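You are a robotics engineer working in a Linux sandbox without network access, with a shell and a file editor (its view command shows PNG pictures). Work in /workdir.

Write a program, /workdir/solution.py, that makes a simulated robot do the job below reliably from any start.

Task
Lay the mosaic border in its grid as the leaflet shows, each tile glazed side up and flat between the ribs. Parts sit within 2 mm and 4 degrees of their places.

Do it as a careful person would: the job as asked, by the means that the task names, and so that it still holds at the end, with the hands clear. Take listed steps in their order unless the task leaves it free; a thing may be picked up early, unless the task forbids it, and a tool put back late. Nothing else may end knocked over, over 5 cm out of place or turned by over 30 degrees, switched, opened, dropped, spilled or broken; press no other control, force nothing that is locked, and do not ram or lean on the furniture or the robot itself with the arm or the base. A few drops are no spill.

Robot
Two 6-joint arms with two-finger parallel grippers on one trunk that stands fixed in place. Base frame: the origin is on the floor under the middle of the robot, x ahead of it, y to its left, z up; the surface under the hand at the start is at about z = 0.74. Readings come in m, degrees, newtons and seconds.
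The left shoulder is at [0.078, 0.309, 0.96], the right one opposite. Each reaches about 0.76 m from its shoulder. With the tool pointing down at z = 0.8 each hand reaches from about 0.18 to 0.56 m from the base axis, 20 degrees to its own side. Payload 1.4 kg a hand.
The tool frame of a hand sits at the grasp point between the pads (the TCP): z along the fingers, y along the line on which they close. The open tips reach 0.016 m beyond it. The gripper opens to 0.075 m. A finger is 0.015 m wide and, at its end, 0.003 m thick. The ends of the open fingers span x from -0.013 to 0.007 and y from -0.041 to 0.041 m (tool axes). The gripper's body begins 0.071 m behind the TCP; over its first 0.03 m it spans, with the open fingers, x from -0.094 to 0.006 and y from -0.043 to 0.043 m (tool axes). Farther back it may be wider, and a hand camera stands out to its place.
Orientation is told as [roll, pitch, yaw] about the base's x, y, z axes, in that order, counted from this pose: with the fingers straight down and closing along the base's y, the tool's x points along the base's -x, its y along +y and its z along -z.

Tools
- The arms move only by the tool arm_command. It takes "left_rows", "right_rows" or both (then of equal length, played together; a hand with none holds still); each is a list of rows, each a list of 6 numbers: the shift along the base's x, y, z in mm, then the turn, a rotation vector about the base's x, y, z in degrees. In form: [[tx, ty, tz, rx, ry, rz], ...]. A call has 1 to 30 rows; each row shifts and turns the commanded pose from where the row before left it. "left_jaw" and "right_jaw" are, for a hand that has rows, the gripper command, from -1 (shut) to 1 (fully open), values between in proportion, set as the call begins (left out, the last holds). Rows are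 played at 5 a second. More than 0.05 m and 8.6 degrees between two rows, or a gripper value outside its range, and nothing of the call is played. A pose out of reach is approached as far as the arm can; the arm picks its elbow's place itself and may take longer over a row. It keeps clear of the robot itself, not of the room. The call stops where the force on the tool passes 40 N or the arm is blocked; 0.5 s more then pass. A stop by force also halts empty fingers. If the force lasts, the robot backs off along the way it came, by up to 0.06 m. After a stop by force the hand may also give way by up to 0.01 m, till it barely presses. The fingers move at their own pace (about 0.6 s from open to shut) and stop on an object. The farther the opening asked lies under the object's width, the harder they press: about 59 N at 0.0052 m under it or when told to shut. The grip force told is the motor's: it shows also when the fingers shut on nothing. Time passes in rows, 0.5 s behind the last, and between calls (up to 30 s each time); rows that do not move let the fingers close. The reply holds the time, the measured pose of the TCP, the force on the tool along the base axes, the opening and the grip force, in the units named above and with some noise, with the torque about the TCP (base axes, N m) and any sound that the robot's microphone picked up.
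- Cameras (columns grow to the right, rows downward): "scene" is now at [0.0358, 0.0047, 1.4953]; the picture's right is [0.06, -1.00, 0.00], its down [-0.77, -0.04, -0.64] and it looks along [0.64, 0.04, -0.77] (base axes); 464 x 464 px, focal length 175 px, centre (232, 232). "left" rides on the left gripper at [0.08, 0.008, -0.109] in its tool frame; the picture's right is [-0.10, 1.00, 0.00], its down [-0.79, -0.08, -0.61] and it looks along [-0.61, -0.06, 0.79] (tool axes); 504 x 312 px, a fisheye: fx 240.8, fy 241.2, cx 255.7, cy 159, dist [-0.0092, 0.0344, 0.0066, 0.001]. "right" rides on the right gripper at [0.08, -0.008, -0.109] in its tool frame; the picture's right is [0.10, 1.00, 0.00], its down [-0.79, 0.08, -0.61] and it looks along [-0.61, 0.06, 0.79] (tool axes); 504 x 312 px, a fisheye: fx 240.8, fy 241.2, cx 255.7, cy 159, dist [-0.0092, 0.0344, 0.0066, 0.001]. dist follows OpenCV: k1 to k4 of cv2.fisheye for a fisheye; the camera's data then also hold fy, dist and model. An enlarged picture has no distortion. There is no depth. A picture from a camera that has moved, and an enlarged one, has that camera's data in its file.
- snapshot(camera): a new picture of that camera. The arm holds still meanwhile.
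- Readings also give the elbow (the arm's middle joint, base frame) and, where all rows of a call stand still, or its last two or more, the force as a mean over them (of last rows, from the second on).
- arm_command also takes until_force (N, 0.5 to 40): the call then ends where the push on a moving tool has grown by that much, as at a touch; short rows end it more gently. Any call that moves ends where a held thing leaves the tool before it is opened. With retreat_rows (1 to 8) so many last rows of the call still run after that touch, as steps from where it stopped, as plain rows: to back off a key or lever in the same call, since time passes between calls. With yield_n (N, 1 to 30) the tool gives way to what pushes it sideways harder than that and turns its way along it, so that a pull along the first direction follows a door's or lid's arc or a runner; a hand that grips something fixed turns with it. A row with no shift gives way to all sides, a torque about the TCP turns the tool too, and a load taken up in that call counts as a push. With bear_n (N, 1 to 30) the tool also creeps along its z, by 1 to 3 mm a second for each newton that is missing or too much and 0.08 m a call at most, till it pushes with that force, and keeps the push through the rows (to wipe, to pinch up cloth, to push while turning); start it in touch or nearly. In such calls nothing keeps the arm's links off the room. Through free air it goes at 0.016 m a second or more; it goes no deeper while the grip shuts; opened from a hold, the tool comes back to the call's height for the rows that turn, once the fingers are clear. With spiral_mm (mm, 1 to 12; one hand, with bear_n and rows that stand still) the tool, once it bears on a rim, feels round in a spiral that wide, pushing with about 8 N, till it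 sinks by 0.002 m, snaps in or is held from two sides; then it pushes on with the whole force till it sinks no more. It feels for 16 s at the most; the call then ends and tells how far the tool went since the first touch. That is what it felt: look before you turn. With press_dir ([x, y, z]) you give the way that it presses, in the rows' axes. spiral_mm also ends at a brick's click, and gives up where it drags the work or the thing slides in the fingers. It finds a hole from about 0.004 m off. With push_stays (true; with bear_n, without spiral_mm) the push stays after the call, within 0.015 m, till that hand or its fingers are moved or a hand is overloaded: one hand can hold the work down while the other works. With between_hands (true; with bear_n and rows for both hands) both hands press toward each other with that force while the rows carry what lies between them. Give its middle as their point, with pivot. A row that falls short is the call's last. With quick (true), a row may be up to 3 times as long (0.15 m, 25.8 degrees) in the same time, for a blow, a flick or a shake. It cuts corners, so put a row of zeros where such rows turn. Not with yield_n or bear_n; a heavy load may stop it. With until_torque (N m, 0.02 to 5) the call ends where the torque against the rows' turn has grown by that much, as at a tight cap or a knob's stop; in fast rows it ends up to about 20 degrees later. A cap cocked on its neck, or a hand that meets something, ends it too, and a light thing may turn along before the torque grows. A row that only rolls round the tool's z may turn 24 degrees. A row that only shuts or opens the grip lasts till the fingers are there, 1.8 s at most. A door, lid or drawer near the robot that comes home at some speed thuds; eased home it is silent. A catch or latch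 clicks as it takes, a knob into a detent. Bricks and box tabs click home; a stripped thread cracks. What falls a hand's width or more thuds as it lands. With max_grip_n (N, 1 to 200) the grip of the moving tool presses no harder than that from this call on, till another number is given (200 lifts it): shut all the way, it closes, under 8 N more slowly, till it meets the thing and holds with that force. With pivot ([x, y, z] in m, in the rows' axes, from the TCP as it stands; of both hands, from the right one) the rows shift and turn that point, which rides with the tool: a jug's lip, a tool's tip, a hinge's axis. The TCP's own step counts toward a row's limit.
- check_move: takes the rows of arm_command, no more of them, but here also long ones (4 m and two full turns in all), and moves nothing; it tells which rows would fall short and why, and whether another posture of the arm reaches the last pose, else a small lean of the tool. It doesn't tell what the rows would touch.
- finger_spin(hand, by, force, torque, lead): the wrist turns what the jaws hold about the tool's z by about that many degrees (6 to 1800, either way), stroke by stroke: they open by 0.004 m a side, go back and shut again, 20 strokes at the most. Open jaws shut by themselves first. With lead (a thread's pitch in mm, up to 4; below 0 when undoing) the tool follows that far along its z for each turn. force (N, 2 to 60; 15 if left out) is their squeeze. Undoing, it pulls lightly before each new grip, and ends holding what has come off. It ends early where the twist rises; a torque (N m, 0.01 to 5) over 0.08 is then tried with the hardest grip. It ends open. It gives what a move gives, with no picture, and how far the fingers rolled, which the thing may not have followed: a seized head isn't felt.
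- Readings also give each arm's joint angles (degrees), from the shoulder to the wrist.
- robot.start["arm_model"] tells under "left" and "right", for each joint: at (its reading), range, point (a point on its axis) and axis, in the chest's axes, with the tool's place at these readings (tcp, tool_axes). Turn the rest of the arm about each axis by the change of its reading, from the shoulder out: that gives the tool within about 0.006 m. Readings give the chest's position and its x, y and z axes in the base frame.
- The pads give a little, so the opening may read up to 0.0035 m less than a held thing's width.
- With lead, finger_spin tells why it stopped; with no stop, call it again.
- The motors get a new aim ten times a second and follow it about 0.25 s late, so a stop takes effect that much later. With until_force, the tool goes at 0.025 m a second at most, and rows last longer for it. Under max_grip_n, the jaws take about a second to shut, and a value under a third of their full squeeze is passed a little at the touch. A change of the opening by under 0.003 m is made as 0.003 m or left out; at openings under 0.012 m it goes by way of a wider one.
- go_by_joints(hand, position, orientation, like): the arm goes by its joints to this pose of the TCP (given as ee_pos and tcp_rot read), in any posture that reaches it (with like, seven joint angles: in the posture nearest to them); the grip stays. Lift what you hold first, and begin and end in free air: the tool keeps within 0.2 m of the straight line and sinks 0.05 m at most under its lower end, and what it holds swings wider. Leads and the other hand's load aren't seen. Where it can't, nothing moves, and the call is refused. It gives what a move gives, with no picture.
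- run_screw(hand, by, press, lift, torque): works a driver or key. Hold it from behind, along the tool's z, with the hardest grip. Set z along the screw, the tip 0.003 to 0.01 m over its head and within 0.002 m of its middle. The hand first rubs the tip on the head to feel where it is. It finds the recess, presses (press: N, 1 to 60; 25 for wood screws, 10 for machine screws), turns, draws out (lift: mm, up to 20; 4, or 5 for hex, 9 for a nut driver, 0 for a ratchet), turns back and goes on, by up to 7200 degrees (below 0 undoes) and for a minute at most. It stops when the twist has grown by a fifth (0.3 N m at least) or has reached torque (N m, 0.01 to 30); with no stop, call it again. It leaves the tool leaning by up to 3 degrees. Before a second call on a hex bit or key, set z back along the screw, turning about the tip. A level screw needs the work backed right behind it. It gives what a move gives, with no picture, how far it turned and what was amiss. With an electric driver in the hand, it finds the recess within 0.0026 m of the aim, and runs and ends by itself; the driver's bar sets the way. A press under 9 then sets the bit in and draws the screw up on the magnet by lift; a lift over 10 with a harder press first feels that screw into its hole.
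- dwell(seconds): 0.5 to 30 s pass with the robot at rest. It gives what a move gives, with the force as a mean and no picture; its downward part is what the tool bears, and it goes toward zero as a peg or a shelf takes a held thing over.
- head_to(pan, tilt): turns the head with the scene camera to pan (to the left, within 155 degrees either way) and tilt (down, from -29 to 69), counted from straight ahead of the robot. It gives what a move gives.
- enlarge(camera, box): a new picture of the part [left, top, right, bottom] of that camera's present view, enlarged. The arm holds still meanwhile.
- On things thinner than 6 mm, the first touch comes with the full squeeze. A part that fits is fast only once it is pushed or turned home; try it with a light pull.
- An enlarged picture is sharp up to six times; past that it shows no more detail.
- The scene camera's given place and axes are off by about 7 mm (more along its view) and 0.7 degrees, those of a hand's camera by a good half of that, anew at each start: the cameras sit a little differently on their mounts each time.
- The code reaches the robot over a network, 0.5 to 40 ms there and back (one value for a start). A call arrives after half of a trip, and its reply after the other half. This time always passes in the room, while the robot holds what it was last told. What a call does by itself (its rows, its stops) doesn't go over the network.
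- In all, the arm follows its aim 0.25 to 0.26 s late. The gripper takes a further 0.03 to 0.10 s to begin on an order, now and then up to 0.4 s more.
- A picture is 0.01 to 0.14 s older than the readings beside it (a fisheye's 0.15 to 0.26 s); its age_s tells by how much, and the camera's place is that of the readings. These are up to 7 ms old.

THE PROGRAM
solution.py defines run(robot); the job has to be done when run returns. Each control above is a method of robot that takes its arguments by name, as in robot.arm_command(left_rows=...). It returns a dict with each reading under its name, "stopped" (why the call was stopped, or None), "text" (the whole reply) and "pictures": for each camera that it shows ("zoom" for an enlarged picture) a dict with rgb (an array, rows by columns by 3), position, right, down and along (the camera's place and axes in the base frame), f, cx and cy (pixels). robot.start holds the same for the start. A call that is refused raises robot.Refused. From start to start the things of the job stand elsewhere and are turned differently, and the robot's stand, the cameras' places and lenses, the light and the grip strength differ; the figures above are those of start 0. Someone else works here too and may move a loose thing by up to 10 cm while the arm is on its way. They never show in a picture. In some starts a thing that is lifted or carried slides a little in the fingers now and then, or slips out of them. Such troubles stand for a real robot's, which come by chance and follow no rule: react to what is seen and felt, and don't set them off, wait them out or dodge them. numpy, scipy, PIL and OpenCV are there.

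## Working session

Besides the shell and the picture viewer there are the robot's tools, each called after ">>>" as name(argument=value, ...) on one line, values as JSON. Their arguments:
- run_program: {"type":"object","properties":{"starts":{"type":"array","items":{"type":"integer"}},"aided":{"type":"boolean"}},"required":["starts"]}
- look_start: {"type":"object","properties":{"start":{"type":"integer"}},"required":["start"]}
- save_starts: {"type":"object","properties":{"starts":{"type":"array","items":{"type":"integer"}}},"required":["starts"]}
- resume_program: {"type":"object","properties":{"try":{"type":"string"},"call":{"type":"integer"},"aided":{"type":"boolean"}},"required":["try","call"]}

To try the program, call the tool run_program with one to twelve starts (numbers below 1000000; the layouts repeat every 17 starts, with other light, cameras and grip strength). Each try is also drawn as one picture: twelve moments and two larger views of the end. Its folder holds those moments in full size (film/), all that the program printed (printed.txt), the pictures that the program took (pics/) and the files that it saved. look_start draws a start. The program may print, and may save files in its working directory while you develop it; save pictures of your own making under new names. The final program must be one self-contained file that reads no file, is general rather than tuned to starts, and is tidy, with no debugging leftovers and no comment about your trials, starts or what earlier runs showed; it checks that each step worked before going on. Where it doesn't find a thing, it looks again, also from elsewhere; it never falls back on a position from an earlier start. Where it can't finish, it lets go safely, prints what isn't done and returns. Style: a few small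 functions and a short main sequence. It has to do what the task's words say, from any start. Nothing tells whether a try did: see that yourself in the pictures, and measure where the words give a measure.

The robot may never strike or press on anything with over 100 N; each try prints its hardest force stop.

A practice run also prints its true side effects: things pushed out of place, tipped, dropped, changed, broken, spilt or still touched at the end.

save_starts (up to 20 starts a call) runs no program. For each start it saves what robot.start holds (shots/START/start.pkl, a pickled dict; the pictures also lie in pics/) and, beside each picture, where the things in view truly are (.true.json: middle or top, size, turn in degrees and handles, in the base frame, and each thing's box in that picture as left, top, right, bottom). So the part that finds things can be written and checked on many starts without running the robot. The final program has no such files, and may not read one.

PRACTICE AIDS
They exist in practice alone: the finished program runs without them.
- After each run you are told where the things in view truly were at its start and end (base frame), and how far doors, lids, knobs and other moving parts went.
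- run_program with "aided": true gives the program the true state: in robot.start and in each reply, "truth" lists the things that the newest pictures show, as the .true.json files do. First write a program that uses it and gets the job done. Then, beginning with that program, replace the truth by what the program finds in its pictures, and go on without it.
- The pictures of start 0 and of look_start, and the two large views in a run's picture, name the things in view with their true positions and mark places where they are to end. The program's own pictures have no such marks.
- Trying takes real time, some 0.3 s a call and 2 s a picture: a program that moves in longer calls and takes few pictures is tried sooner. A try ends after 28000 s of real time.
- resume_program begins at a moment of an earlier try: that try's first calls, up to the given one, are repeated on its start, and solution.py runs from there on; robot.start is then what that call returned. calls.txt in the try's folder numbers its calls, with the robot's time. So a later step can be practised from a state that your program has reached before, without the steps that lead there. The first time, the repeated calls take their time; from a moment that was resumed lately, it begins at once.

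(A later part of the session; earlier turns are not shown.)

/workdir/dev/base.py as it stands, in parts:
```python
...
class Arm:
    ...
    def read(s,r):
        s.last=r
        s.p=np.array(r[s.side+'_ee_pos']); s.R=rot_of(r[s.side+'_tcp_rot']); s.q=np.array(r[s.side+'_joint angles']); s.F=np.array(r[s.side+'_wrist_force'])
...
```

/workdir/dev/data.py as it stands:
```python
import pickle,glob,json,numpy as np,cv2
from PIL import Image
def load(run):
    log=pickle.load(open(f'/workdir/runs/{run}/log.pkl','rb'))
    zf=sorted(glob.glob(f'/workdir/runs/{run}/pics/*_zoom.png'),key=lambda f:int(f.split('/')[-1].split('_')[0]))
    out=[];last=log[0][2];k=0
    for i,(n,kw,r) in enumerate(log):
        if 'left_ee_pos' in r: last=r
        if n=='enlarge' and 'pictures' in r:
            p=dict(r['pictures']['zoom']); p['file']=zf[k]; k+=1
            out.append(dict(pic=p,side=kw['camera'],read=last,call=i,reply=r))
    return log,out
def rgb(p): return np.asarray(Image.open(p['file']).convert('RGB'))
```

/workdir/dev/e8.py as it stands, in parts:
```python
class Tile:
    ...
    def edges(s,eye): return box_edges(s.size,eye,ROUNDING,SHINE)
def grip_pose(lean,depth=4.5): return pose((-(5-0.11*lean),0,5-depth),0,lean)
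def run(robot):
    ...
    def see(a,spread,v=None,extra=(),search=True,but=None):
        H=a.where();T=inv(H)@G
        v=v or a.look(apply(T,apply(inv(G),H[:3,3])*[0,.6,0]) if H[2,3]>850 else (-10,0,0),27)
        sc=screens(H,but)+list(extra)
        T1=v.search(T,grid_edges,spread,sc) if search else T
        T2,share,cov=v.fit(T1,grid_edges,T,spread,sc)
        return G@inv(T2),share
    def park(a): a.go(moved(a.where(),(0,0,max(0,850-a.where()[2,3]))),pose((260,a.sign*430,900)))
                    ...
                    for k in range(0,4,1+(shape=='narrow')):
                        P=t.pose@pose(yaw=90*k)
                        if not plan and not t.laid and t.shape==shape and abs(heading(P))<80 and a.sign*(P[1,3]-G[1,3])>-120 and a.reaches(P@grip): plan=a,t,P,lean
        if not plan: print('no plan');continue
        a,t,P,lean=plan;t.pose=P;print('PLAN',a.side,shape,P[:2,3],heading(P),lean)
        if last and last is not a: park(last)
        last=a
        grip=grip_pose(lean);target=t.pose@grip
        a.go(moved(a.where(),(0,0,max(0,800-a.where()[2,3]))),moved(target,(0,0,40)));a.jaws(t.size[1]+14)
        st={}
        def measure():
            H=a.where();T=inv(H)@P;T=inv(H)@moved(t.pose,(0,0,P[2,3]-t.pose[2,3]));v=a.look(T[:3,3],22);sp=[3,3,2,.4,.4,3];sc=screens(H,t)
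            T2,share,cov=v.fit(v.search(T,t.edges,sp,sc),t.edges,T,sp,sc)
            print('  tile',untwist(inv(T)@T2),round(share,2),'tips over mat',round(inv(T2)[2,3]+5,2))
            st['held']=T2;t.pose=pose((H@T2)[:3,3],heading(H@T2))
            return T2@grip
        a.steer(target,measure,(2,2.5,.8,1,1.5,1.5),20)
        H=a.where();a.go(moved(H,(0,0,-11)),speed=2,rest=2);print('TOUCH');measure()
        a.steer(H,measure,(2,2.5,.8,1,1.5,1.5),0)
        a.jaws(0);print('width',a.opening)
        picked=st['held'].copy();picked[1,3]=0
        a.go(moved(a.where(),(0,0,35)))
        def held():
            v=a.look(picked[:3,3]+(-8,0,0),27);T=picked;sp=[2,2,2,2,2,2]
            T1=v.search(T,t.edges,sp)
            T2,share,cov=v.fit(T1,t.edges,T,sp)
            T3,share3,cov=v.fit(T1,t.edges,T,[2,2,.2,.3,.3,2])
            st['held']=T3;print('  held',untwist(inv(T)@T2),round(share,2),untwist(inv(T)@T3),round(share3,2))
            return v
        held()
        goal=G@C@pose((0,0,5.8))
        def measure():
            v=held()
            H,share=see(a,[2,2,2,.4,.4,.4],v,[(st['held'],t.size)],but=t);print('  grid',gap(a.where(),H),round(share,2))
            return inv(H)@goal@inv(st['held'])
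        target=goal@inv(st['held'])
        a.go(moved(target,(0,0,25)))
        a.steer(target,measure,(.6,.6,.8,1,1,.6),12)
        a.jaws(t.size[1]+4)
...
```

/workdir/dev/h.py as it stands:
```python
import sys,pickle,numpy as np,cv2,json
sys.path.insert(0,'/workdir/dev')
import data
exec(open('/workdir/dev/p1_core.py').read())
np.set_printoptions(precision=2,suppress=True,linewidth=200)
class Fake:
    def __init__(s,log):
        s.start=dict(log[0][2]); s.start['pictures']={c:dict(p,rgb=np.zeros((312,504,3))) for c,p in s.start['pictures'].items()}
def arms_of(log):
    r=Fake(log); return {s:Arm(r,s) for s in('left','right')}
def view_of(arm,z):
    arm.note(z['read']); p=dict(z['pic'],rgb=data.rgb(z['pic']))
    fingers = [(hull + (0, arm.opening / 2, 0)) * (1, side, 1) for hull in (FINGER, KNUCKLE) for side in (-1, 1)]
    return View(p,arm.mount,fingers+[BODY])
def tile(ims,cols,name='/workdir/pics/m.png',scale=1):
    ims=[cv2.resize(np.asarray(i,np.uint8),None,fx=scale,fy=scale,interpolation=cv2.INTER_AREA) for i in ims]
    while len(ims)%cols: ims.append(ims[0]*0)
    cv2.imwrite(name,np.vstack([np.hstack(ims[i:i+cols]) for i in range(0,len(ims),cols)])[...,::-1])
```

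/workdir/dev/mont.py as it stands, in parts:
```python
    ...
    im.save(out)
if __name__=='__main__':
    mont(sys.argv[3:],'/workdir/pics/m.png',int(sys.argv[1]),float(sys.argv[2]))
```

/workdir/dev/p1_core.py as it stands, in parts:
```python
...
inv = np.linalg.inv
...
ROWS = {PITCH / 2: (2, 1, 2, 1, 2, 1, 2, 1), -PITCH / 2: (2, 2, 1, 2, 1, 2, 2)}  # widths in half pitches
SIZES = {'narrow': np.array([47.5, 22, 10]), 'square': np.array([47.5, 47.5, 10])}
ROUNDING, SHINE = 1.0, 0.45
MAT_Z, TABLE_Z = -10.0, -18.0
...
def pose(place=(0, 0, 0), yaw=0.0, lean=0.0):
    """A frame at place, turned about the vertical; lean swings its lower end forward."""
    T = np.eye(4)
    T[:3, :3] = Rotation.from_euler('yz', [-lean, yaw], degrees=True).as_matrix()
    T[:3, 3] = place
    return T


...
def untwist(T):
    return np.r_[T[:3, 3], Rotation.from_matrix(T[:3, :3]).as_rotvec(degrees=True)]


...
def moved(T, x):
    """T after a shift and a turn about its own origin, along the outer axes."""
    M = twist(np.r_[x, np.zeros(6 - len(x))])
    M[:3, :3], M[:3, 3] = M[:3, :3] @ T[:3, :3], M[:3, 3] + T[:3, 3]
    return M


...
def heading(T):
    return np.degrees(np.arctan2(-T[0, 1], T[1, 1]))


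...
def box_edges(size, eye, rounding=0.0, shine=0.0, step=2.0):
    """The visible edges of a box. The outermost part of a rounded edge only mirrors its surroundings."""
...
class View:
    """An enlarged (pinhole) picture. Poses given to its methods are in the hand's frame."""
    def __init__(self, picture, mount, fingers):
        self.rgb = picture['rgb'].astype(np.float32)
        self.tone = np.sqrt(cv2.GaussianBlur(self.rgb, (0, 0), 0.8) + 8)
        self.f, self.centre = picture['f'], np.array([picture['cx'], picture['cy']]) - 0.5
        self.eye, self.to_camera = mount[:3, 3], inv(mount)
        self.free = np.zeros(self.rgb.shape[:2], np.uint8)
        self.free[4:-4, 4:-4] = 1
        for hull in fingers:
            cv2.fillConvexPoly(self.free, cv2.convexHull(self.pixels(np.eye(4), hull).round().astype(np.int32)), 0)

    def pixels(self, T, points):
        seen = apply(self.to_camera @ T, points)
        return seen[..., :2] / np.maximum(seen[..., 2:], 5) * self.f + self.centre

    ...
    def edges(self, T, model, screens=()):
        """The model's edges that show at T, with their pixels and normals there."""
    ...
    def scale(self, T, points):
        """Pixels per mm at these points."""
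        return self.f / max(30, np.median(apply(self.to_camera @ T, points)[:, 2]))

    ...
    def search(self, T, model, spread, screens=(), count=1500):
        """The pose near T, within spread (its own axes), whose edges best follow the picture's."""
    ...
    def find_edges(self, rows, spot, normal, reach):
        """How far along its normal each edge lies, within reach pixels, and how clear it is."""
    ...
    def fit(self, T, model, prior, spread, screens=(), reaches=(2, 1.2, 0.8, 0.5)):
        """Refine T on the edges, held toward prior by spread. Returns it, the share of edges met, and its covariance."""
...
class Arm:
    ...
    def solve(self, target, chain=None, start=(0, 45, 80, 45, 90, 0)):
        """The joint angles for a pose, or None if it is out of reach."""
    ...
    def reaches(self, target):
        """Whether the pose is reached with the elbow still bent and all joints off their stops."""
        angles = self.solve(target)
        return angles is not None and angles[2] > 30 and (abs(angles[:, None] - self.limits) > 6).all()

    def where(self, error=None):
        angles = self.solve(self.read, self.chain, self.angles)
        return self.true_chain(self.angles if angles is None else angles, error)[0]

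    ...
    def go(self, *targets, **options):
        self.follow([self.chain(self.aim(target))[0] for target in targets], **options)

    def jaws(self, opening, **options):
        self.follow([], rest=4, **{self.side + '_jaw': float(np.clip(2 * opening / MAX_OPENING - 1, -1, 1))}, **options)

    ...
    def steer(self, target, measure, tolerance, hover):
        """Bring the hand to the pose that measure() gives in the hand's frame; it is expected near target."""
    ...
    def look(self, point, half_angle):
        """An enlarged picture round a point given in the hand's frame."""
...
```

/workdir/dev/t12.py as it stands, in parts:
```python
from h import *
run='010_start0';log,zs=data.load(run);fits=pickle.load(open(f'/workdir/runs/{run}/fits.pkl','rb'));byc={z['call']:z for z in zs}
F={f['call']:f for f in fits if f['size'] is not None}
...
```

>>> run_program(starts=[0,6], aided=true)

```text
start 0: the program crashed; ended at 220 s after 148 calls; force stops 0; side effects: none; picture: runs/011_start0/film.png
truly, at the start (base frame, m): mosaic grid middle [0.46, -0.02, 0.756], turned -90.0 degrees; square mosaic tile middle [0.505, -0.242, 0.754], turned -89.0 degrees; narrow mosaic tile middle [0.421, 0.284, 0.754], turned -92.0 degrees; square mosaic tile middle [0.598, -0.317, 0.754], turned -50.0 degrees; narrow mosaic tile middle [0.505, 0.202, 0.754], turned -86.0 degrees; square mosaic tile middle [0.587, -0.12, 0.754], turned -87.0 degrees; narrow mosaic tile middle [0.421, -0.324, 0.754], turned -87.0 degrees; square mosaic tile middle [0.505, -0.324, 0.754], turned -91.0 degrees; narrow mosaic tile middle [0.589, 0.202, 0.754], turned -90.0 degrees; square mosaic tile middle [0.505, 0.284, 0.754], turned -89.0 degrees; square mosaic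 tile middle [0.569, 0.089, 0.754], turned 17.0 degrees; narrow mosaic tile middle [0.437, -0.24, 0.754], turned -75.0 degrees; square mosaic tile middle [0.421, 0.202, 0.754], turned -92.0 degrees; narrow mosaic tile middle [0.587, -0.02, 0.754], turned -87.0 degrees; square mosaic tile middle [0.589, 0.284, 0.754], turned -93.0 degrees; square mosaic tile middle [0.589, -0.242, 0.754], turned -89.0 degrees
truly, at the end (base frame, m): mosaic grid middle [0.46, -0.02, 0.756], turned -90.0 degrees; square mosaic tile middle [0.505, -0.242, 0.754], turned -89.0 degrees; narrow mosaic tile middle [0.49, 0.07, 0.766], turned -88.0 degrees; square mosaic tile middle [0.598, -0.317, 0.754], turned -50.0 degrees; narrow mosaic tile middle [0.491, -0.008, 0.766], turned -91.0 degrees; square mosaic tile middle [0.587, -0.12, 0.754], turned -87.0 degrees; narrow mosaic tile middle [0.421, -0.324, 0.754], turned -87.0 degrees; square mosaic tile middle [0.505, -0.324, 0.754], turned -91.0 degrees; narrow mosaic tile middle [0.589, 0.202, 0.754], turned -90.0 degrees; square mosaic tile middle [0.49, 0.108, 0.766], turned -89.0 degrees; square mosaic tile middle [0.569, 0.089, 0.754], turned 17.0 degrees; narrow mosaic tile middle [0.437, -0.24, 0.754], turned -75.0 degrees; square mosaic tile middle [0.488, 0.031, 0.764], turned -90.0 degrees; narrow mosaic tile middle [0.587, -0.02, 0.754], turned -87.0 degrees; square mosaic tile middle [0.589, 0.284, 0.754], turned -93.0 degrees; square mosaic tile middle [0.589, -0.242, 0.754], turned -89.0 degrees
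7 -0.09 -0.01 -0.04]
LAID [-1.29  0.05  2.73 -0.11  2.21 -0.16] 0.74 0.76 truth [-0.9  0.   0. ] 0
PLAN left narrow [505. 202.] 4.0 10
  tile [-2.88 -0.35  1.21 -0.02  0.27 -0.14] 0.66 tips over mat 27.09
   steer 20 [-3.1   0.81 -1.57  0.23  0.51  0.1 ]
  tile [-0.18 -0.56  0.85 -0.01  0.3  -0.1 ] 0.53 tips over mat 5.61
   steer 0 [ 0.14  0.29 -0.11 -0.01 -0.16  0.04]
TOUCH
  tile [-0.35 -0.09  1.59  0.02  0.11  0.01] 0.58 tips over mat -3.18
  tile [ 0.36  0.64  1.85 -0.01  0.14 -0.02] 0.5 tips over mat 6.73
   steer 0 [ 0.44  2.3  -1.24  0.01 -0.42  0.43]
  tile [-0.02 -0.41  0.87 -0.02  0.34  0.13] 0.62 tips over mat 6.25
   steer 0 [-0.76 -0.33 -0.75  0.13  0.68  0.1 ]
width 21.0
  held [-0.14  0.16  0.27  0.93  0.93 -0.31] 0.72 [ 0.16  0.1  -0.03  0.02  0.11 -0.11] 0.57
  held [ 0.3   0.14 -0.21  0.72  0.83 -0.37] 0.84 [ 0.27  0.11 -0.04  0.    0.09 -0.38] 0.62
  grid [-0.39  2.19 -1.87  0.27  0.31  0.07] 0.79
   steer 12 [ 1.88 -1.21  2.24 -0.35 -1.    0.58]
  held [-1.12  0.46  0.65  0.06 -0.06 -0.78] 0.72 [-0.66  0.42  0.04  0.   -0.1  -1.  ] 0.55
  grid [-0.07  1.56 -0.79  0.15  0.23  0.04] 0.77
   steer 0 [-0.69  0.2  -3.95  0.43  0.78  0.37]
  held [-1.24  0.48  1.95  0.42 -0.08 -0.59] 0.9 [ 0.04  0.41  0.01 -0.    0.01 -1.11] 0.44
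  grid [ 0.18  2.27 -1.07  0.18  0.3   0.16] 0.8
   steer 0 [-0.35  0.07  0.02 -0.18  0.    0.25]
LAID [ 1.07 -0.15  4.87 -0.72 -4.75 -2.08] 0.73 0.56 truth [ 2.1  -0.75  2.  ] 6
PLAN right square [ 505. -242.] 1.0 5
Traceback (most recent call last):
  File "solution.py", line 566, in run
    try: _run(L)
         ~~~~^^^
  File "solution.py", line 499, in run
    if last and last is not a: park(last)
                               ~~~~^^^^^^
  File "solution.py", line 478, in park
    def park(a): a.go(moved(a.where(),(0,0,max(0,850-a.where()[2,3]))),pose((260,a.sign*430,900)))
                 ~~~~^^^^^^^^^^^^^^^^^^^^^^^^^^^^^^^^^^^^^^^^^^^^^^^^^^^^^^^^^^^^^^^^^^^^^^^^^^^^^
  File "solution.py", line 401, in go
    self.follow([self.chain(self.aim(target))[0] for target in targets], **options)
                            ~~~~~~~~^^^^^^^^
  File "solution.py", line 397, in aim
    raise Trouble(f'a pose is out of the {self.side} arm\'s reach')
<run_path>.Trouble: a pose is out of the left arm's reach

start 6: the program crashed; ended at 170 s after 113 calls; force stops 0; side effects: none; picture: runs/011_start6/film.png
truly, at the start (base frame, m): mosaic grid middle [0.46, 0.03, 0.756], turned -90.0 degrees; square mosaic tile middle [0.505, -0.192, 0.754], turned -89.0 degrees; narrow mosaic tile middle [0.421, 0.334, 0.754], turned -92.0 degrees; square mosaic tile middle [0.589, -0.274, 0.754], turned -91.0 degrees; narrow mosaic tile middle [0.496, 0.235, 0.754], turned -169.0 degrees; square mosaic tile middle [0.587, -0.07, 0.754], turned -87.0 degrees; narrow mosaic tile middle [0.421, -0.274, 0.754], turned -87.0 degrees; square mosaic tile middle [0.505, -0.274, 0.754], turned -91.0 degrees; narrow mosaic tile middle [0.589, 0.252, 0.754], turned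 -90.0 degrees; square mosaic tile middle [0.493, 0.351, 0.754], turned 109.0 degrees; square mosaic tile middle [0.574, 0.131, 0.754], turned 0.0 degrees; narrow mosaic tile middle [0.41, -0.202, 0.754], turned 6.0 degrees; square mosaic tile middle [0.421, 0.252, 0.754], turned -92.0 degrees; narrow mosaic tile middle [0.587, 0.03, 0.754], turned -87.0 degrees; square mosaic tile middle [0.589, 0.334, 0.754], turned -93.0 degrees; square mosaic tile middle [0.589, -0.192, 0.754], turned -89.0 degrees
truly, at the end (base frame, m): mosaic grid middle [0.46, 0.03, 0.756], turned -90.0 degrees; square mosaic tile middle [0.505, -0.192, 0.754], turned -89.0 degrees; narrow mosaic tile middle [0.421, 0.333, 0.754], turned -92.0 degrees; square mosaic tile middle [0.589, -0.274, 0.754], turned -91.0 degrees; narrow mosaic tile middle [0.496, 0.235, 0.754], turned -169.0 degrees; square mosaic tile middle [0.587, -0.07, 0.754], turned -87.0 degrees; narrow mosaic tile middle [0.421, -0.274, 0.754], turned -87.0 degrees; square mosaic tile middle [0.505, -0.274, 0.754], turned -91.0 degrees; narrow mosaic tile middle [0.589, 0.252, 0.754], turned -90.0 degrees; square mosaic tile middle [0.491, 0.157, 0.766], turned -180.0 degrees; square mosaic tile middle [0.574, 0.131, 0.754], turned 0.0 degrees; narrow mosaic tile middle [0.41, -0.202, 0.754], turned 6.0 degrees; square mosaic tile middle [0.421, 0.252, 0.754], turned -92.0 degrees; narrow mosaic tile middle [0.587, 0.03, 0.754], turned -87.0 degrees; square mosaic tile middle [0.589, 0.334, 0.754], turned -93.0 degrees; square mosaic tile middle [0.589, -0.192, 0.754], turned -89.0 degrees
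1  0.2 ] 0.44
  grid [-0.45  2.95 -0.72  0.09  0.13  0.21] 0.87
   steer 12 [-10.03  -1.92   0.33  -0.1   -0.01   0.41]
  held [-9.08  6.92  3.06 -0.58  0.14  0.54] 0.6 [-7.67  7.16 -0.01 -0.01 -0.01  0.37] 0.73
  grid [-0.4   2.82 -0.51  0.2   0.02  0.27] 0.79
   steer 12 [ 8.   -1.59  0.36  0.13 -0.04 -0.18]
  held [-0.17  7.6   3.55 -0.63  0.71  0.29] 0.38 [-7.1   7.92 -0.06 -0.01 -0.01  0.47] 0.55
  grid [-0.53  2.55 -0.61  0.15  0.16  0.15] 0.89
   steer 12 [-1.25 -1.46 -0.35  0.14 -0.3   0.12]
  held [-4.4   9.38  0.5  -1.17  0.12  4.37] 0.41 [-2.27  9.52 -0.01 -0.02  0.    3.12] 0.25
  grid [-0.37  3.19 -0.45  0.18  0.19  0.27] 0.84
   steer 0 [-5.42 -1.17 -0.82 -0.15  0.24 -2.64]
  held [-3.21 10.25 -2.88 -1.3   3.14  5.36] 0.39 [-3.94 10.29 -0.    0.01 -0.03  4.65] 0.46
  grid [-0.54  2.94 -0.48  0.28  0.1   0.3 ] 0.8
   steer 0 [ 1.94 -1.42  0.88 -0.01  0.15 -1.61]
  held [-6.87  9.21 -0.22 -0.42 -1.   -1.14] 0.32 [-6.91  9.28 -0.02 -0.   -0.04 -1.24] 0.3
  grid [-0.68  2.81 -0.28  0.25  0.14  0.26] 0.85
   steer 0 [ 3.12  1.5  -0.06 -0.04  0.04  5.21]
  held [-8.12  9.33  0.78 -0.48 -1.59  0.89] 0.6 [-7.92  9.44 -0.03 -0.01 -0.02  0.97] 0.54
  grid [-0.48  3.26 -0.61  0.2   0.14  0.26] 0.82
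   steer 0 [ 3.09 -0.38 -0.94  0.09 -0.36  0.01]
  held [-7.33  6.52 -4.41 -0.5  -0.1   0.72] 0.47 [-9.28  7.14 -0.07 -0.02 -0.03  0.78] 0.42
  grid [-0.28  3.39 -0.62  0.17  0.19  0.31] 0.87
   steer 0 [ 2.19  1.47  1.12  0.03 -0.32  0.25]
  held [ 0.43  9.85 -0.04 -0.52  0.    1.32] 0.12 [-0.39 10.01 -0.04 -0.   -0.01  0.86] 0.18
  grid [-0.4   2.96 -0.4   0.17  0.19  0.28] 0.87
   steer 0 [-8.15 -0.64 -0.94  0.24  0.38 -0.05]
  held [-7.54  9.54  2.11 -0.32 -0.27  1.  ] 0.67 [-6.57  9.74 -0.01 -0.01 -0.04  0.91] 0.56
  grid [-0.45  3.09 -0.29  0.21  0.15  0.29] 0.85
   steer 0 [ 2.87 -0.28 -0.34 -0.14 -0.17  0.03]
Traceback (most recent call last):
  File "solution.py", line 566, in run
    try: _run(L)
         ~~~~^^^
  File "solution.py", line 531, in run
    a.steer(target,measure,(.6,.6,.8,1,1,.6),12)
    ~~~~~~~^^^^^^^^^^^^^^^^^^^^^^^^^^^^^^^^^^^^^
  File "solution.py", line 425, in steer
    raise Trouble(f'the {self.side} hand did not come to rest where it should')
<run_path>.Trouble: the left hand did not come to rest where it should
```

```bash
cd /workdir; head -72 runs/011_start0/printed.txt; echo; head -50 runs/011_start6/printed.txt
```

```text
left [ 0.93  0.36  1.46 -0.16  0.   -0.09] 0.1914257043881662
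left [ 0.38  3.26 -3.19  0.69  0.78  0.65] 0.8754917051479391
left [ 0.66 -1.67  1.51  0.29  0.14 -0.02] 0.8483708382387559
left [-0.23  1.35 -0.98  0.43  0.34 -0.1 ] 0.7793986905329298
left [1.1  1.4  1.09 0.08 0.01 0.13] 0.7602858149375389
right [-1.77  0.49  5.33 -0.08 -0.   -0.37] 0.20699644490738933
right [ 0.98 -1.17 -1.41  0.07 -0.05 -1.69] 0.8814168377823409
right [-0.    1.99  1.21 -0.48  0.11 -0.05] 0.9086530190951317
right [-0.82 -0.55 -0.06 -0.55  0.3   0.29] 0.8815135265699569
right [ 0.94 -0.7   0.67 -0.09  0.19 -0.27] 0.8255858918751665
PLAN left square [505. 284.] 1.0 5
  tile [-2.71 -0.26  1.02  0.04  0.23  0.2 ] 0.73 tips over mat 26.57
   steer 20 [-2.38  0.55 -1.06  0.14  0.28  0.16]
  tile [-0.2  -0.02  0.71  0.03  0.33 -0.1 ] 0.69 tips over mat 5.64
   steer 0 [-0.22  0.34 -0.14  0.13  0.2   0.06]
TOUCH
  tile [0.15 0.23 0.35 0.06 0.41 0.01] 0.68 tips over mat -1.88
  tile [-0.12 -0.25  0.72  0.06  0.29  0.07] 0.68 tips over mat 7.55
   steer 0 [ 0.74  1.61 -2.05  0.26  0.06  0.45]
  tile [ 0.31  0.03  0.74  0.06  0.33 -0.06] 0.69 tips over mat 5.84
   steer 0 [-0.35 -0.06 -0.34  0.06  0.09 -0.02]
width 46.800000000000004
  held [-0.05  0.12  0.51  0.58 -0.57  0.27] 0.8 [ 0.19 -0.02  0.1   0.03 -0.19 -0.21] 0.61
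  held [-0.27  0.21  0.88 -0.19  0.66  0.16] 0.57 [ 0.29 -0.01  0.05 -0.01 -0.01  0.3 ] 0.59
  grid [ 0.85  1.25  0.26 -0.04  0.13  0.16] 0.72
   steer 12 [-0.43 -0.29 -2.31  0.25 -0.36 -0.33]
  held [-0.56  0.07  0.4   0.83 -0.85  0.52] 0.67 [-0.46 -0.04  0.02  0.02 -0.06  0.06] 0.52
  grid [0.83 1.6  0.43 0.06 0.06 0.16] 0.69
   steer 0 [ 1.11 -0.45 -0.28 -0.17  0.36  0.09]
  held [-1.36  0.88  1.61 -0.6   0.09 -0.47] 0.63 [-0.45 -0.03  0.06  0.02 -0.11 -0.21] 0.45
  grid [0.9  1.53 0.36 0.06 0.13 0.16] 0.73
   steer 0 [ 0.68 -0.25  0.45 -0.08 -0.26  0.27]
  held [-1.44  0.65  1.75 -0.68  0.12 -0.44] 0.6 [-0.46  0.21  0.07 -0.   -0.08 -0.19] 0.51
  grid [0.62 1.24 0.65 0.04 0.08 0.13] 0.66
   steer 0 [-0.86  0.7  -0.63 -0.04 -0.14  0.17]
  held [-0.71 -0.04  0.63  0.38 -0.58  0.16] 0.73 [-0.39 -0.12  0.07  0.03 -0.13 -0.23] 0.4
  grid [0.92 1.55 0.62 0.09 0.08 0.22] 0.71
   steer 0 [-0.3  -0.37 -0.4   0.28  0.31  0.05]
LAID [ 0.18  0.44  4.28 -0.59 -5.35  0.04] 0.71 0.51 truth [1.1 0.5 2. ] 6
PLAN left narrow [421. 284.] -2.0 5
  tile [-4.09 -0.37  3.04  0.02 -0.03 -0.11] 0.65 tips over mat 24.55
   steer 20 [-3.69  1.01  0.95  0.06 -0.16  0.14]
  tile [ 1.38 -0.42 -0.33  0.05  0.08  0.08] 0.35 tips over mat 8.43
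   steer 0 [ 1.09 -0.02 -2.93  0.13  0.65  0.12]
  tile [ 0.01 -0.15 -0.07  0.04  0.1   0.17] 0.47 tips over mat 5.14
   steer 0 [-0.44 -0.99  0.36 -0.01 -0.11 -0.02]
TOUCH
  tile [-0.27 -0.24 -0.68  0.    0.15 -0.29] 0.32 tips over mat -1.92
  tile [-0.58  0.81  1.71  0.03  0.02 -0.04] 0.45 tips over mat 5.08
   steer 0 [-1.14  0.99  0.42 -0.03 -0.29 -0.15]
width 21.2
  held [-0.28  0.14  0.2   0.11  2.31  0.03] 0.91 [0.17 0.21 0.   0.   0.   0.17] 0.48
  held [-0.47  0.48  0.68 -0.15  1.93 -0.19] 0.58 [ 0.14  0.33 -0.02 -0.    0.04 -0.1 ] 0.26
  grid [ 0.68  1.57 -0.06  0.14  0.21  0.14] 0.73
   steer 12 [-0.27 -0.75 -2.01  0.2  -0.17  0.42]
  held [-0.48  0.45 -0.05 -0.26  0.45 -0.47] 0.6 [-0.45  0.49 -0.03 -0.01  0.08 -0.43] 0.54
  grid [0.51 1.62 0.52 0.14 0.15 0.2 ] 0.63
   steer 0 [ 0.64 -0.06 -2.06 -0.2   0.17  0.46]
  held [-0.8   0.44  1.08 -0.03  2.5  -0.26] 0.72 [-0.4   0.55 -0.03 -0.    0.09 -0.26] 0.44
  grid [0.71 1.72 0.81 0.1  0.09 0.14] 0.71
   steer 0 [-0.35 -0.03 -1.96  0.23 -0.07 -0.22]
  held [-0.03  0.46  0.02 -0.28  0.45 -0.52] 0.59 [-0.03  0.61 -0.02 -0.01  0.05 -0.13] 0.56
  grid [0.68 1.66 0.88 0.06 0.1  0.13] 0.68
   steer 0 [-0.55  0.23 -1.6   0.07 -0.25 -0.26]
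  held [-1.21  0.47  1.95 -0.31  1.29  0.03] 0.87 [ 0.01  0.16  0.01 -0.01 -0.03  0.35] 0.48
  grid [0.64 1.66 1.14 0.07 0.13 0.2 ] 0.69
   steer 0 [-0.03  0.53 -1.04 -0.13  0.1  -0.73]
  held [-1.07  0.4   1.97  0.03  0.7   0.12] 0.81 [ 0.1   0.46  0.03 -0.01 -0.06 -0.06] 0.5
  grid [0.84 1.82 0.93 0.06 0.15 0.14] 0.74
   steer 0 [-0.27 -0.59 -0.69 -0.12 -0.1   0.26]
LAID [ 4.82 -0.12  3.   -1.66  4.56 -2.1 ] 0.67 0.41 truth [ 2.1  -0.25  2.  ] 6
PLAN left square [421. 202.] -2.0 5

left [-0.1  -4.46  3.98 -0.08 -0.   -0.01] 0.08298004897864075
left [-0.79  7.4  -4.37  1.25  3.47 -4.32] 0.9423995232740539
left [ 1.43 -0.1   1.81  0.12 -0.01 -0.25] 0.9399463806970509
left [ 1.95  2.61 -2.    0.82  0.52 -0.25] 0.8446745562130178
left [1.16 2.   1.28 0.03 0.   0.16] 0.920093614175861
right [ 0.49  1.52 -5.51 -0.06 -0.   -0.1 ] 0.21176435112249692
right [ 0.51 -6.07 -3.07 -0.41  1.82  1.28] 0.9138435081685297
right [ 0.03  0.98  1.93 -0.24  0.21  0.11] 0.8964912280701754
right [ 0.29 -1.67 -0.85 -0.56  0.43  0.  ] 0.8442827915435326
right [ 1.24 -0.98  1.26 -0.    0.11 -0.15] 0.7934367850586186
PLAN left square [493. 351.] -71.00000000000001 5
  tile [-2.02 -0.68  1.19 -0.07  0.09 -0.36] 0.71 tips over mat 25.76
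   steer 20 [-2.53  2.01 -0.26  0.18  0.05  0.  ]
  tile [ 0.93  0.17  0.74 -0.08  0.58 -0.15] 0.72 tips over mat 5.26
   steer 0 [ 0.04 -0.83  0.23  0.64  0.23 -0.45]
TOUCH
  tile [-0.96  0.33 -0.15 -0.11  0.56  0.09] 0.68 tips over mat -2.42
  tile [ 1.11 -0.26  0.65 -0.03  0.47 -0.17] 0.66 tips over mat 6.23
   steer 0 [ 0.43 -1.18 -0.74  0.89  0.18 -0.23]
  tile [ 0.01  0.04  0.65 -0.06  0.59  0.02] 0.74 tips over mat 5.93
   steer 0 [-1.32 -0.74 -0.43 -0.02  0.04  0.03]
width 46.9
  held [-0.09  0.08  0.04 -0.12  0.15 -0.27] 0.89 [-0.05  0.07 -0.   -0.02  0.03 -0.22] 0.85
  held [-0.45  0.37  0.8  -0.59  0.74 -0.18] 0.69 [ 0.08  0.12  0.03 -0.02 -0.07  0.06] 0.58
  grid [0.18 2.46 0.31 0.13 0.1  0.27] 0.9
   steer 12 [-0.73 -2.99 -2.35  0.09  0.07 -0.28]
  held [-2.52  0.68  2.26 -0.79 -0.62 -0.51] 0.75 [-1.41  1.04 -0.01 -0.01 -0.01 -0.17] 0.32
  grid [ 0.01  2.45  0.22  0.1  -0.06  0.28] 0.93
   steer 0 [ 2.28 -0.88  0.93 -0.11  0.25  0.03]
  held [-1.1   0.49  1.11  0.02  0.13  0.24] 0.81 [-0.51  0.45  0.11 -0.03 -0.1  -0.24] 0.62
  grid [0.04 2.46 0.48 0.02 0.   0.2 ] 0.83
   steer 0 [-1.5   0.69 -1.31  0.01  0.08  0.17]
  held [-1.44  0.9   1.59 -0.53  0.46 -0.33] 0.77 [-0.49  0.36  0.08  0.03 -0.12 -0.13] 0.63
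  grid [0.06 2.68 0.71 0.07 0.03 0.24] 0.82
   steer 0 [-0.61  0.07 -1.52  0.11 -0.01 -0.06]
  held [-1.46  0.83  1.67 -0.35  0.31 -0.21] 0.76 [-0.51  0.75  0.15 -0.09 -0.22 -0.55] 0.62
  grid [0.09 2.67 0.87 0.09 0.07 0.24] 0.72
   steer 0 [-0.07 -0.49 -1.48  0.04 -0.26  0.44]
  held [-1.66  0.78  1.95 -0.04  0.56 -0.04] 0.66 [-0.44  0.36  0.11  0.04 -0.22 -0.1 ] 0.59
  grid [ 0.15  2.74  0.98  0.04 -0.01  0.29] 0.78
   steer 0 [-0.33  0.02 -1.19 -0.17  0.01 -0.27]
  held [-1.57  0.67  1.88 -0.58  0.35 -0.33] 0.76 [-0.48  0.84  0.12 -0.05 -0.13 -0.43] 0.57
  grid [ 0.18  2.9   1.22  0.11 -0.04  0.27] 0.84
   steer 0 [-0.86 -0.71 -1.06 -0.08  0.15  0.  ]
LAID [-0.38  0.65  7.65 -1.06 -2.91 -0.41] 0.84 0.72 truth [ 2.1 -0.5  2. ] 6
PLAN left narrow [421. 334.] -2.0 5
  tile [-3.95 -0.46  3.83 -0.02 -0.02 -0.2 ] 0.75 tips over mat 23.24
   steer 20 [-4.85 -0.71  2.26  0.08  0.29 -0.1 ]
  tile [ 0.97  0.28  1.49 -0.04 -0.01 -0.24] 0.49 tips over mat 7.56
   steer 0 [ 1.13  0.17 -2.06  0.09 -0.17 -0.24]
```

```bash
cd /workdir/dev; cat > t13.py <<'EOF'
from h import *
def touch_calls(run):
    log,zs=data.load(run);fits=pickle.load(open(f'/workdir/runs/{run}/fits.pkl','rb'));byc={z['call']:z for z in zs}
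    F={f['call']:f for f in fits if f['size'] is not None}
    out=[]
    for c in F:
        n,kw,r=log[c-1]
        rows=np.array(kw.get('left_rows',kw.get('right_rows',[[0]*6])))
        if -14<rows[:,2].sum()<-7 and abs(rows[:,:3]).max()<2.1: out.append((F[c],byc[c]))
    return out
if __name__=='__main__':
  ims=[]
  for run in sys.argv[1:]:
   for f,z in touch_calls(run):
    v=View(dict(z['pic'],rgb=data.rgb(z['pic'])),inv(f['to_camera']),[])
    size=f['size'];T=f['T'].copy();T[:3,:3]=f['T'][:3,:3]
    n=f['prior'][:3,2];ray=T[:3,3]-v.eye;k=(5*n-v.eye)@n/(ray@n);T[:3,3]=v.eye+ray*k
    model=lambda eye:box_edges(size,eye,ROUNDING,SHINE)
    rows,spot,normal=v.edges(T,model);off,cl=v.find_edges(rows,spot,normal,6)
    way=np.sign(((v.pixels(T,rows[:,:3]*(1.01,1.01,1))-spot)*normal).sum(1));s=v.scale(T,rows[:,:3])
    key=np.c_[rows[:,3:6].argmax(1),np.sign(rows[:,:3]*(1-rows[:,3:6]))].astype(int)
    print(run,f['call'],size[1],'k',round(k,4),end=' ')
    for name,u in(('far',(1,1,0,1)),('nearbot',(1,-1,0,-1)),('neartop',(1,-1,0,1)),('L',(0,0,1,1)),('R',(0,0,-1,1))):
        m=(key==u).all(1)
        if m.any(): print(name,'%.2f(%.2f)'%(np.median((off*way)[m])/s,np.std((off*way)[m])/s),end=' ')
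    print()
    im=cv2.resize((255*(v.rgb/255)**.7).astype(np.uint8)[130:380,120:380],None,fx=2,fy=2,interpolation=cv2.INTER_CUBIC)
    for p,q in zip(spot,spot+normal*off[:,None]):
        for pp,col in((p,(0,255,255)),(q,(255,0,255))):
            x,y=((pp-(120,130)+.5)*2-.5).round().astype(int)
            if 0<=x<519 and 0<=y<499: im[y:y+2,x:x+2]=col
    ims.append(im)
  tile(ims[:6],3)
EOF
python3 t13.py 011_start0 011_start6
```

```text
011_start0 40 47.5 k 1.0166 far 0.24(0.04) nearbot 0.37(0.02) neartop -0.17(0.02) L 0.40(0.07) R 0.40(0.06) 
011_start0 71 22.0 k 1.0173 far 0.25(0.03) nearbot 0.36(0.03) neartop -0.29(0.03) L 0.64(0.19) R 0.36(0.11) 
011_start0 100 47.5 k 1.0178 far 0.26(0.05) nearbot 0.40(0.03) neartop -0.24(0.02) L 0.40(0.12) R 0.40(0.12) 
011_start0 131 22.0 k 1.0311 far -0.02(0.04) nearbot 0.70(0.04) neartop 0.16(0.02) L 0.39(0.12) R 0.40(0.07) 
011_start6 40 47.5 k 1.0221 far 0.28(0.04) nearbot 0.48(0.03) neartop 0.05(0.31) L 0.51(0.15) R 0.51(0.06) 
011_start6 75 22.0 k 1.036 far -0.04(0.04) nearbot 0.83(0.04) neartop 0.17(0.03) L 0.40(0.10) R 0.64(0.16) 
```

View /workdir/pics/m.png

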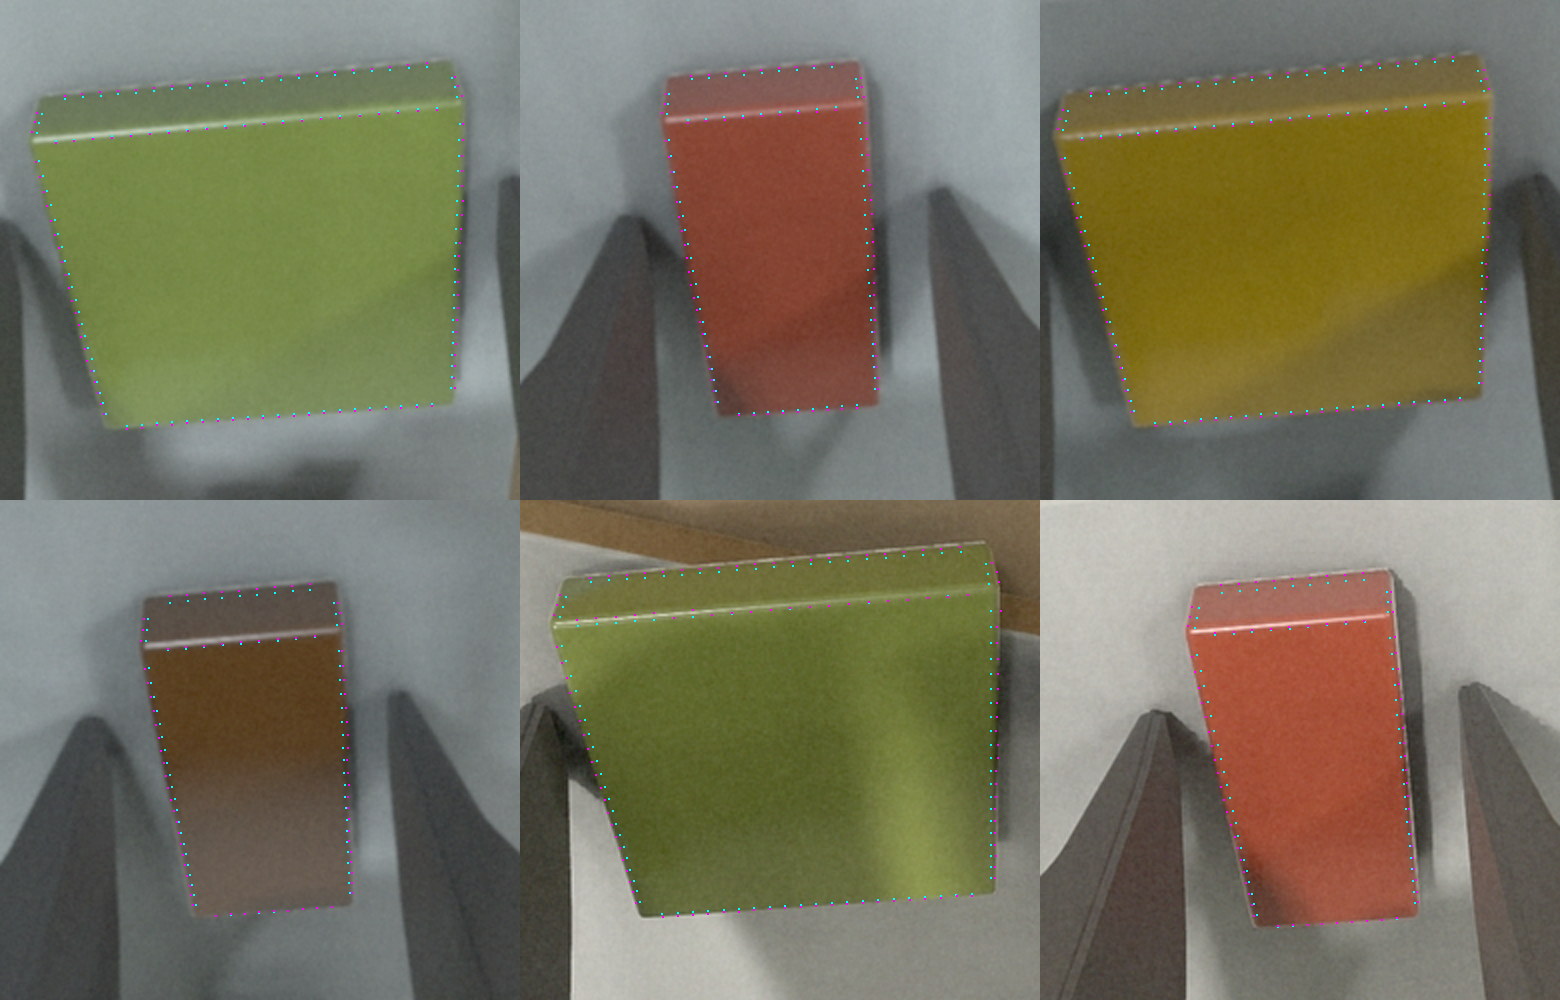

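```bash
cd /workdir/dev && python3 - <<'EOF'
s=open('p1_core.py').read()
s=s.replace("SIZES = {'narrow': np.array([47.5, 22, 10]), 'square': np.array([47.5, 47.5, 10])}\nROUNDING, SHINE = 1.0, 0.45","SIZES = {'narrow': np.array([48, 22.5, 10]), 'square': np.array([48, 48, 10])}\nROUNDING, SHINE = 1.0, 0.3")
s=s.replace('''        angles = self.solve(target)
        return angles is not None and angles[2] > 30 and (abs(angles[:, None] - self.limits) > 6).all()
''','''        solutions = (self.solve(moved(target, (0, 0, height))) for height in (45, 0))
        return all(q is not None and q[2] > 22 and (abs(q[:, None] - self.limits) > 6).all() for q in solutions)
''')
open('p1_core.py','w').write(s)
s=open('e8.py').read()
s=s.replace("def grip_pose(lean,depth=4.5)","def grip_pose(lean,depth=7)")
s=s.replace("max(0,850-a.where()[2,3])","max(0,795-a.where()[2,3])").replace("max(0,800-a.where()[2,3])","max(0,795-a.where()[2,3])")
s=s.replace('''      park(a)
    last''','''      a.jaws(48);T=G@pose((-30,a.sign*102,8),0,15);a.go(moved(T,(0,0,20)));a.go(moved(T,(0,0,-13)),speed=3,rest=2)
      H,share=see(a,[2,2,2,.4,.4,.4]);print('FLOOR',untwist(inv(G)@H),untwist(inv(G)@a.where())[2],share)
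      park(a)
    last''')
old=s[s.index("        a.steer(target,measure,(2,2.5,.8,1,1.5,1.5),20)"):s.index("        def held():")]
s=s.replace(old,'''        a.steer(target,measure,(2,2.5,1.5,1,1.5,1.5),20)
        H=a.where();a.go(moved(H,(0,0,-7.5)),speed=2,rest=2);print('TOUCH',robot.log[-1][2][a.side+'_wrist_force']);measure()
        a.jaws(0);print('width',a.opening)
        H=a.where();T=inv(H)@pose(np.r_[t.pose[:2,3],H[2,3]+5],heading(H));T[1,3]=0
        v=a.look(T[:3,3],22);sp=[2,.5,.02,.05,.05,1]
        picked,share,cov=v.fit(v.search(T,t.edges,sp),t.edges,T,sp);print('  picked',untwist(inv(T)@picked),share)
        a.go(moved(a.where(),(0,0,45)))
''')
s=s.replace("st['held']=T3;","st['held']=picked;")
s=s.replace("goal=G@C@pose((0,0,5.8))","goal=G@C@pose((0,0,11))").replace("(.6,.6,.8,1,1,.6),12)","(.5,.5,.8,1,1,.6),10)")
open('e9.py','w').write(s)
EOF
cd .. && cat dev/p1_core.py dev/e9.py dev/logger.py > solution.py
```

```text
(no output)
```

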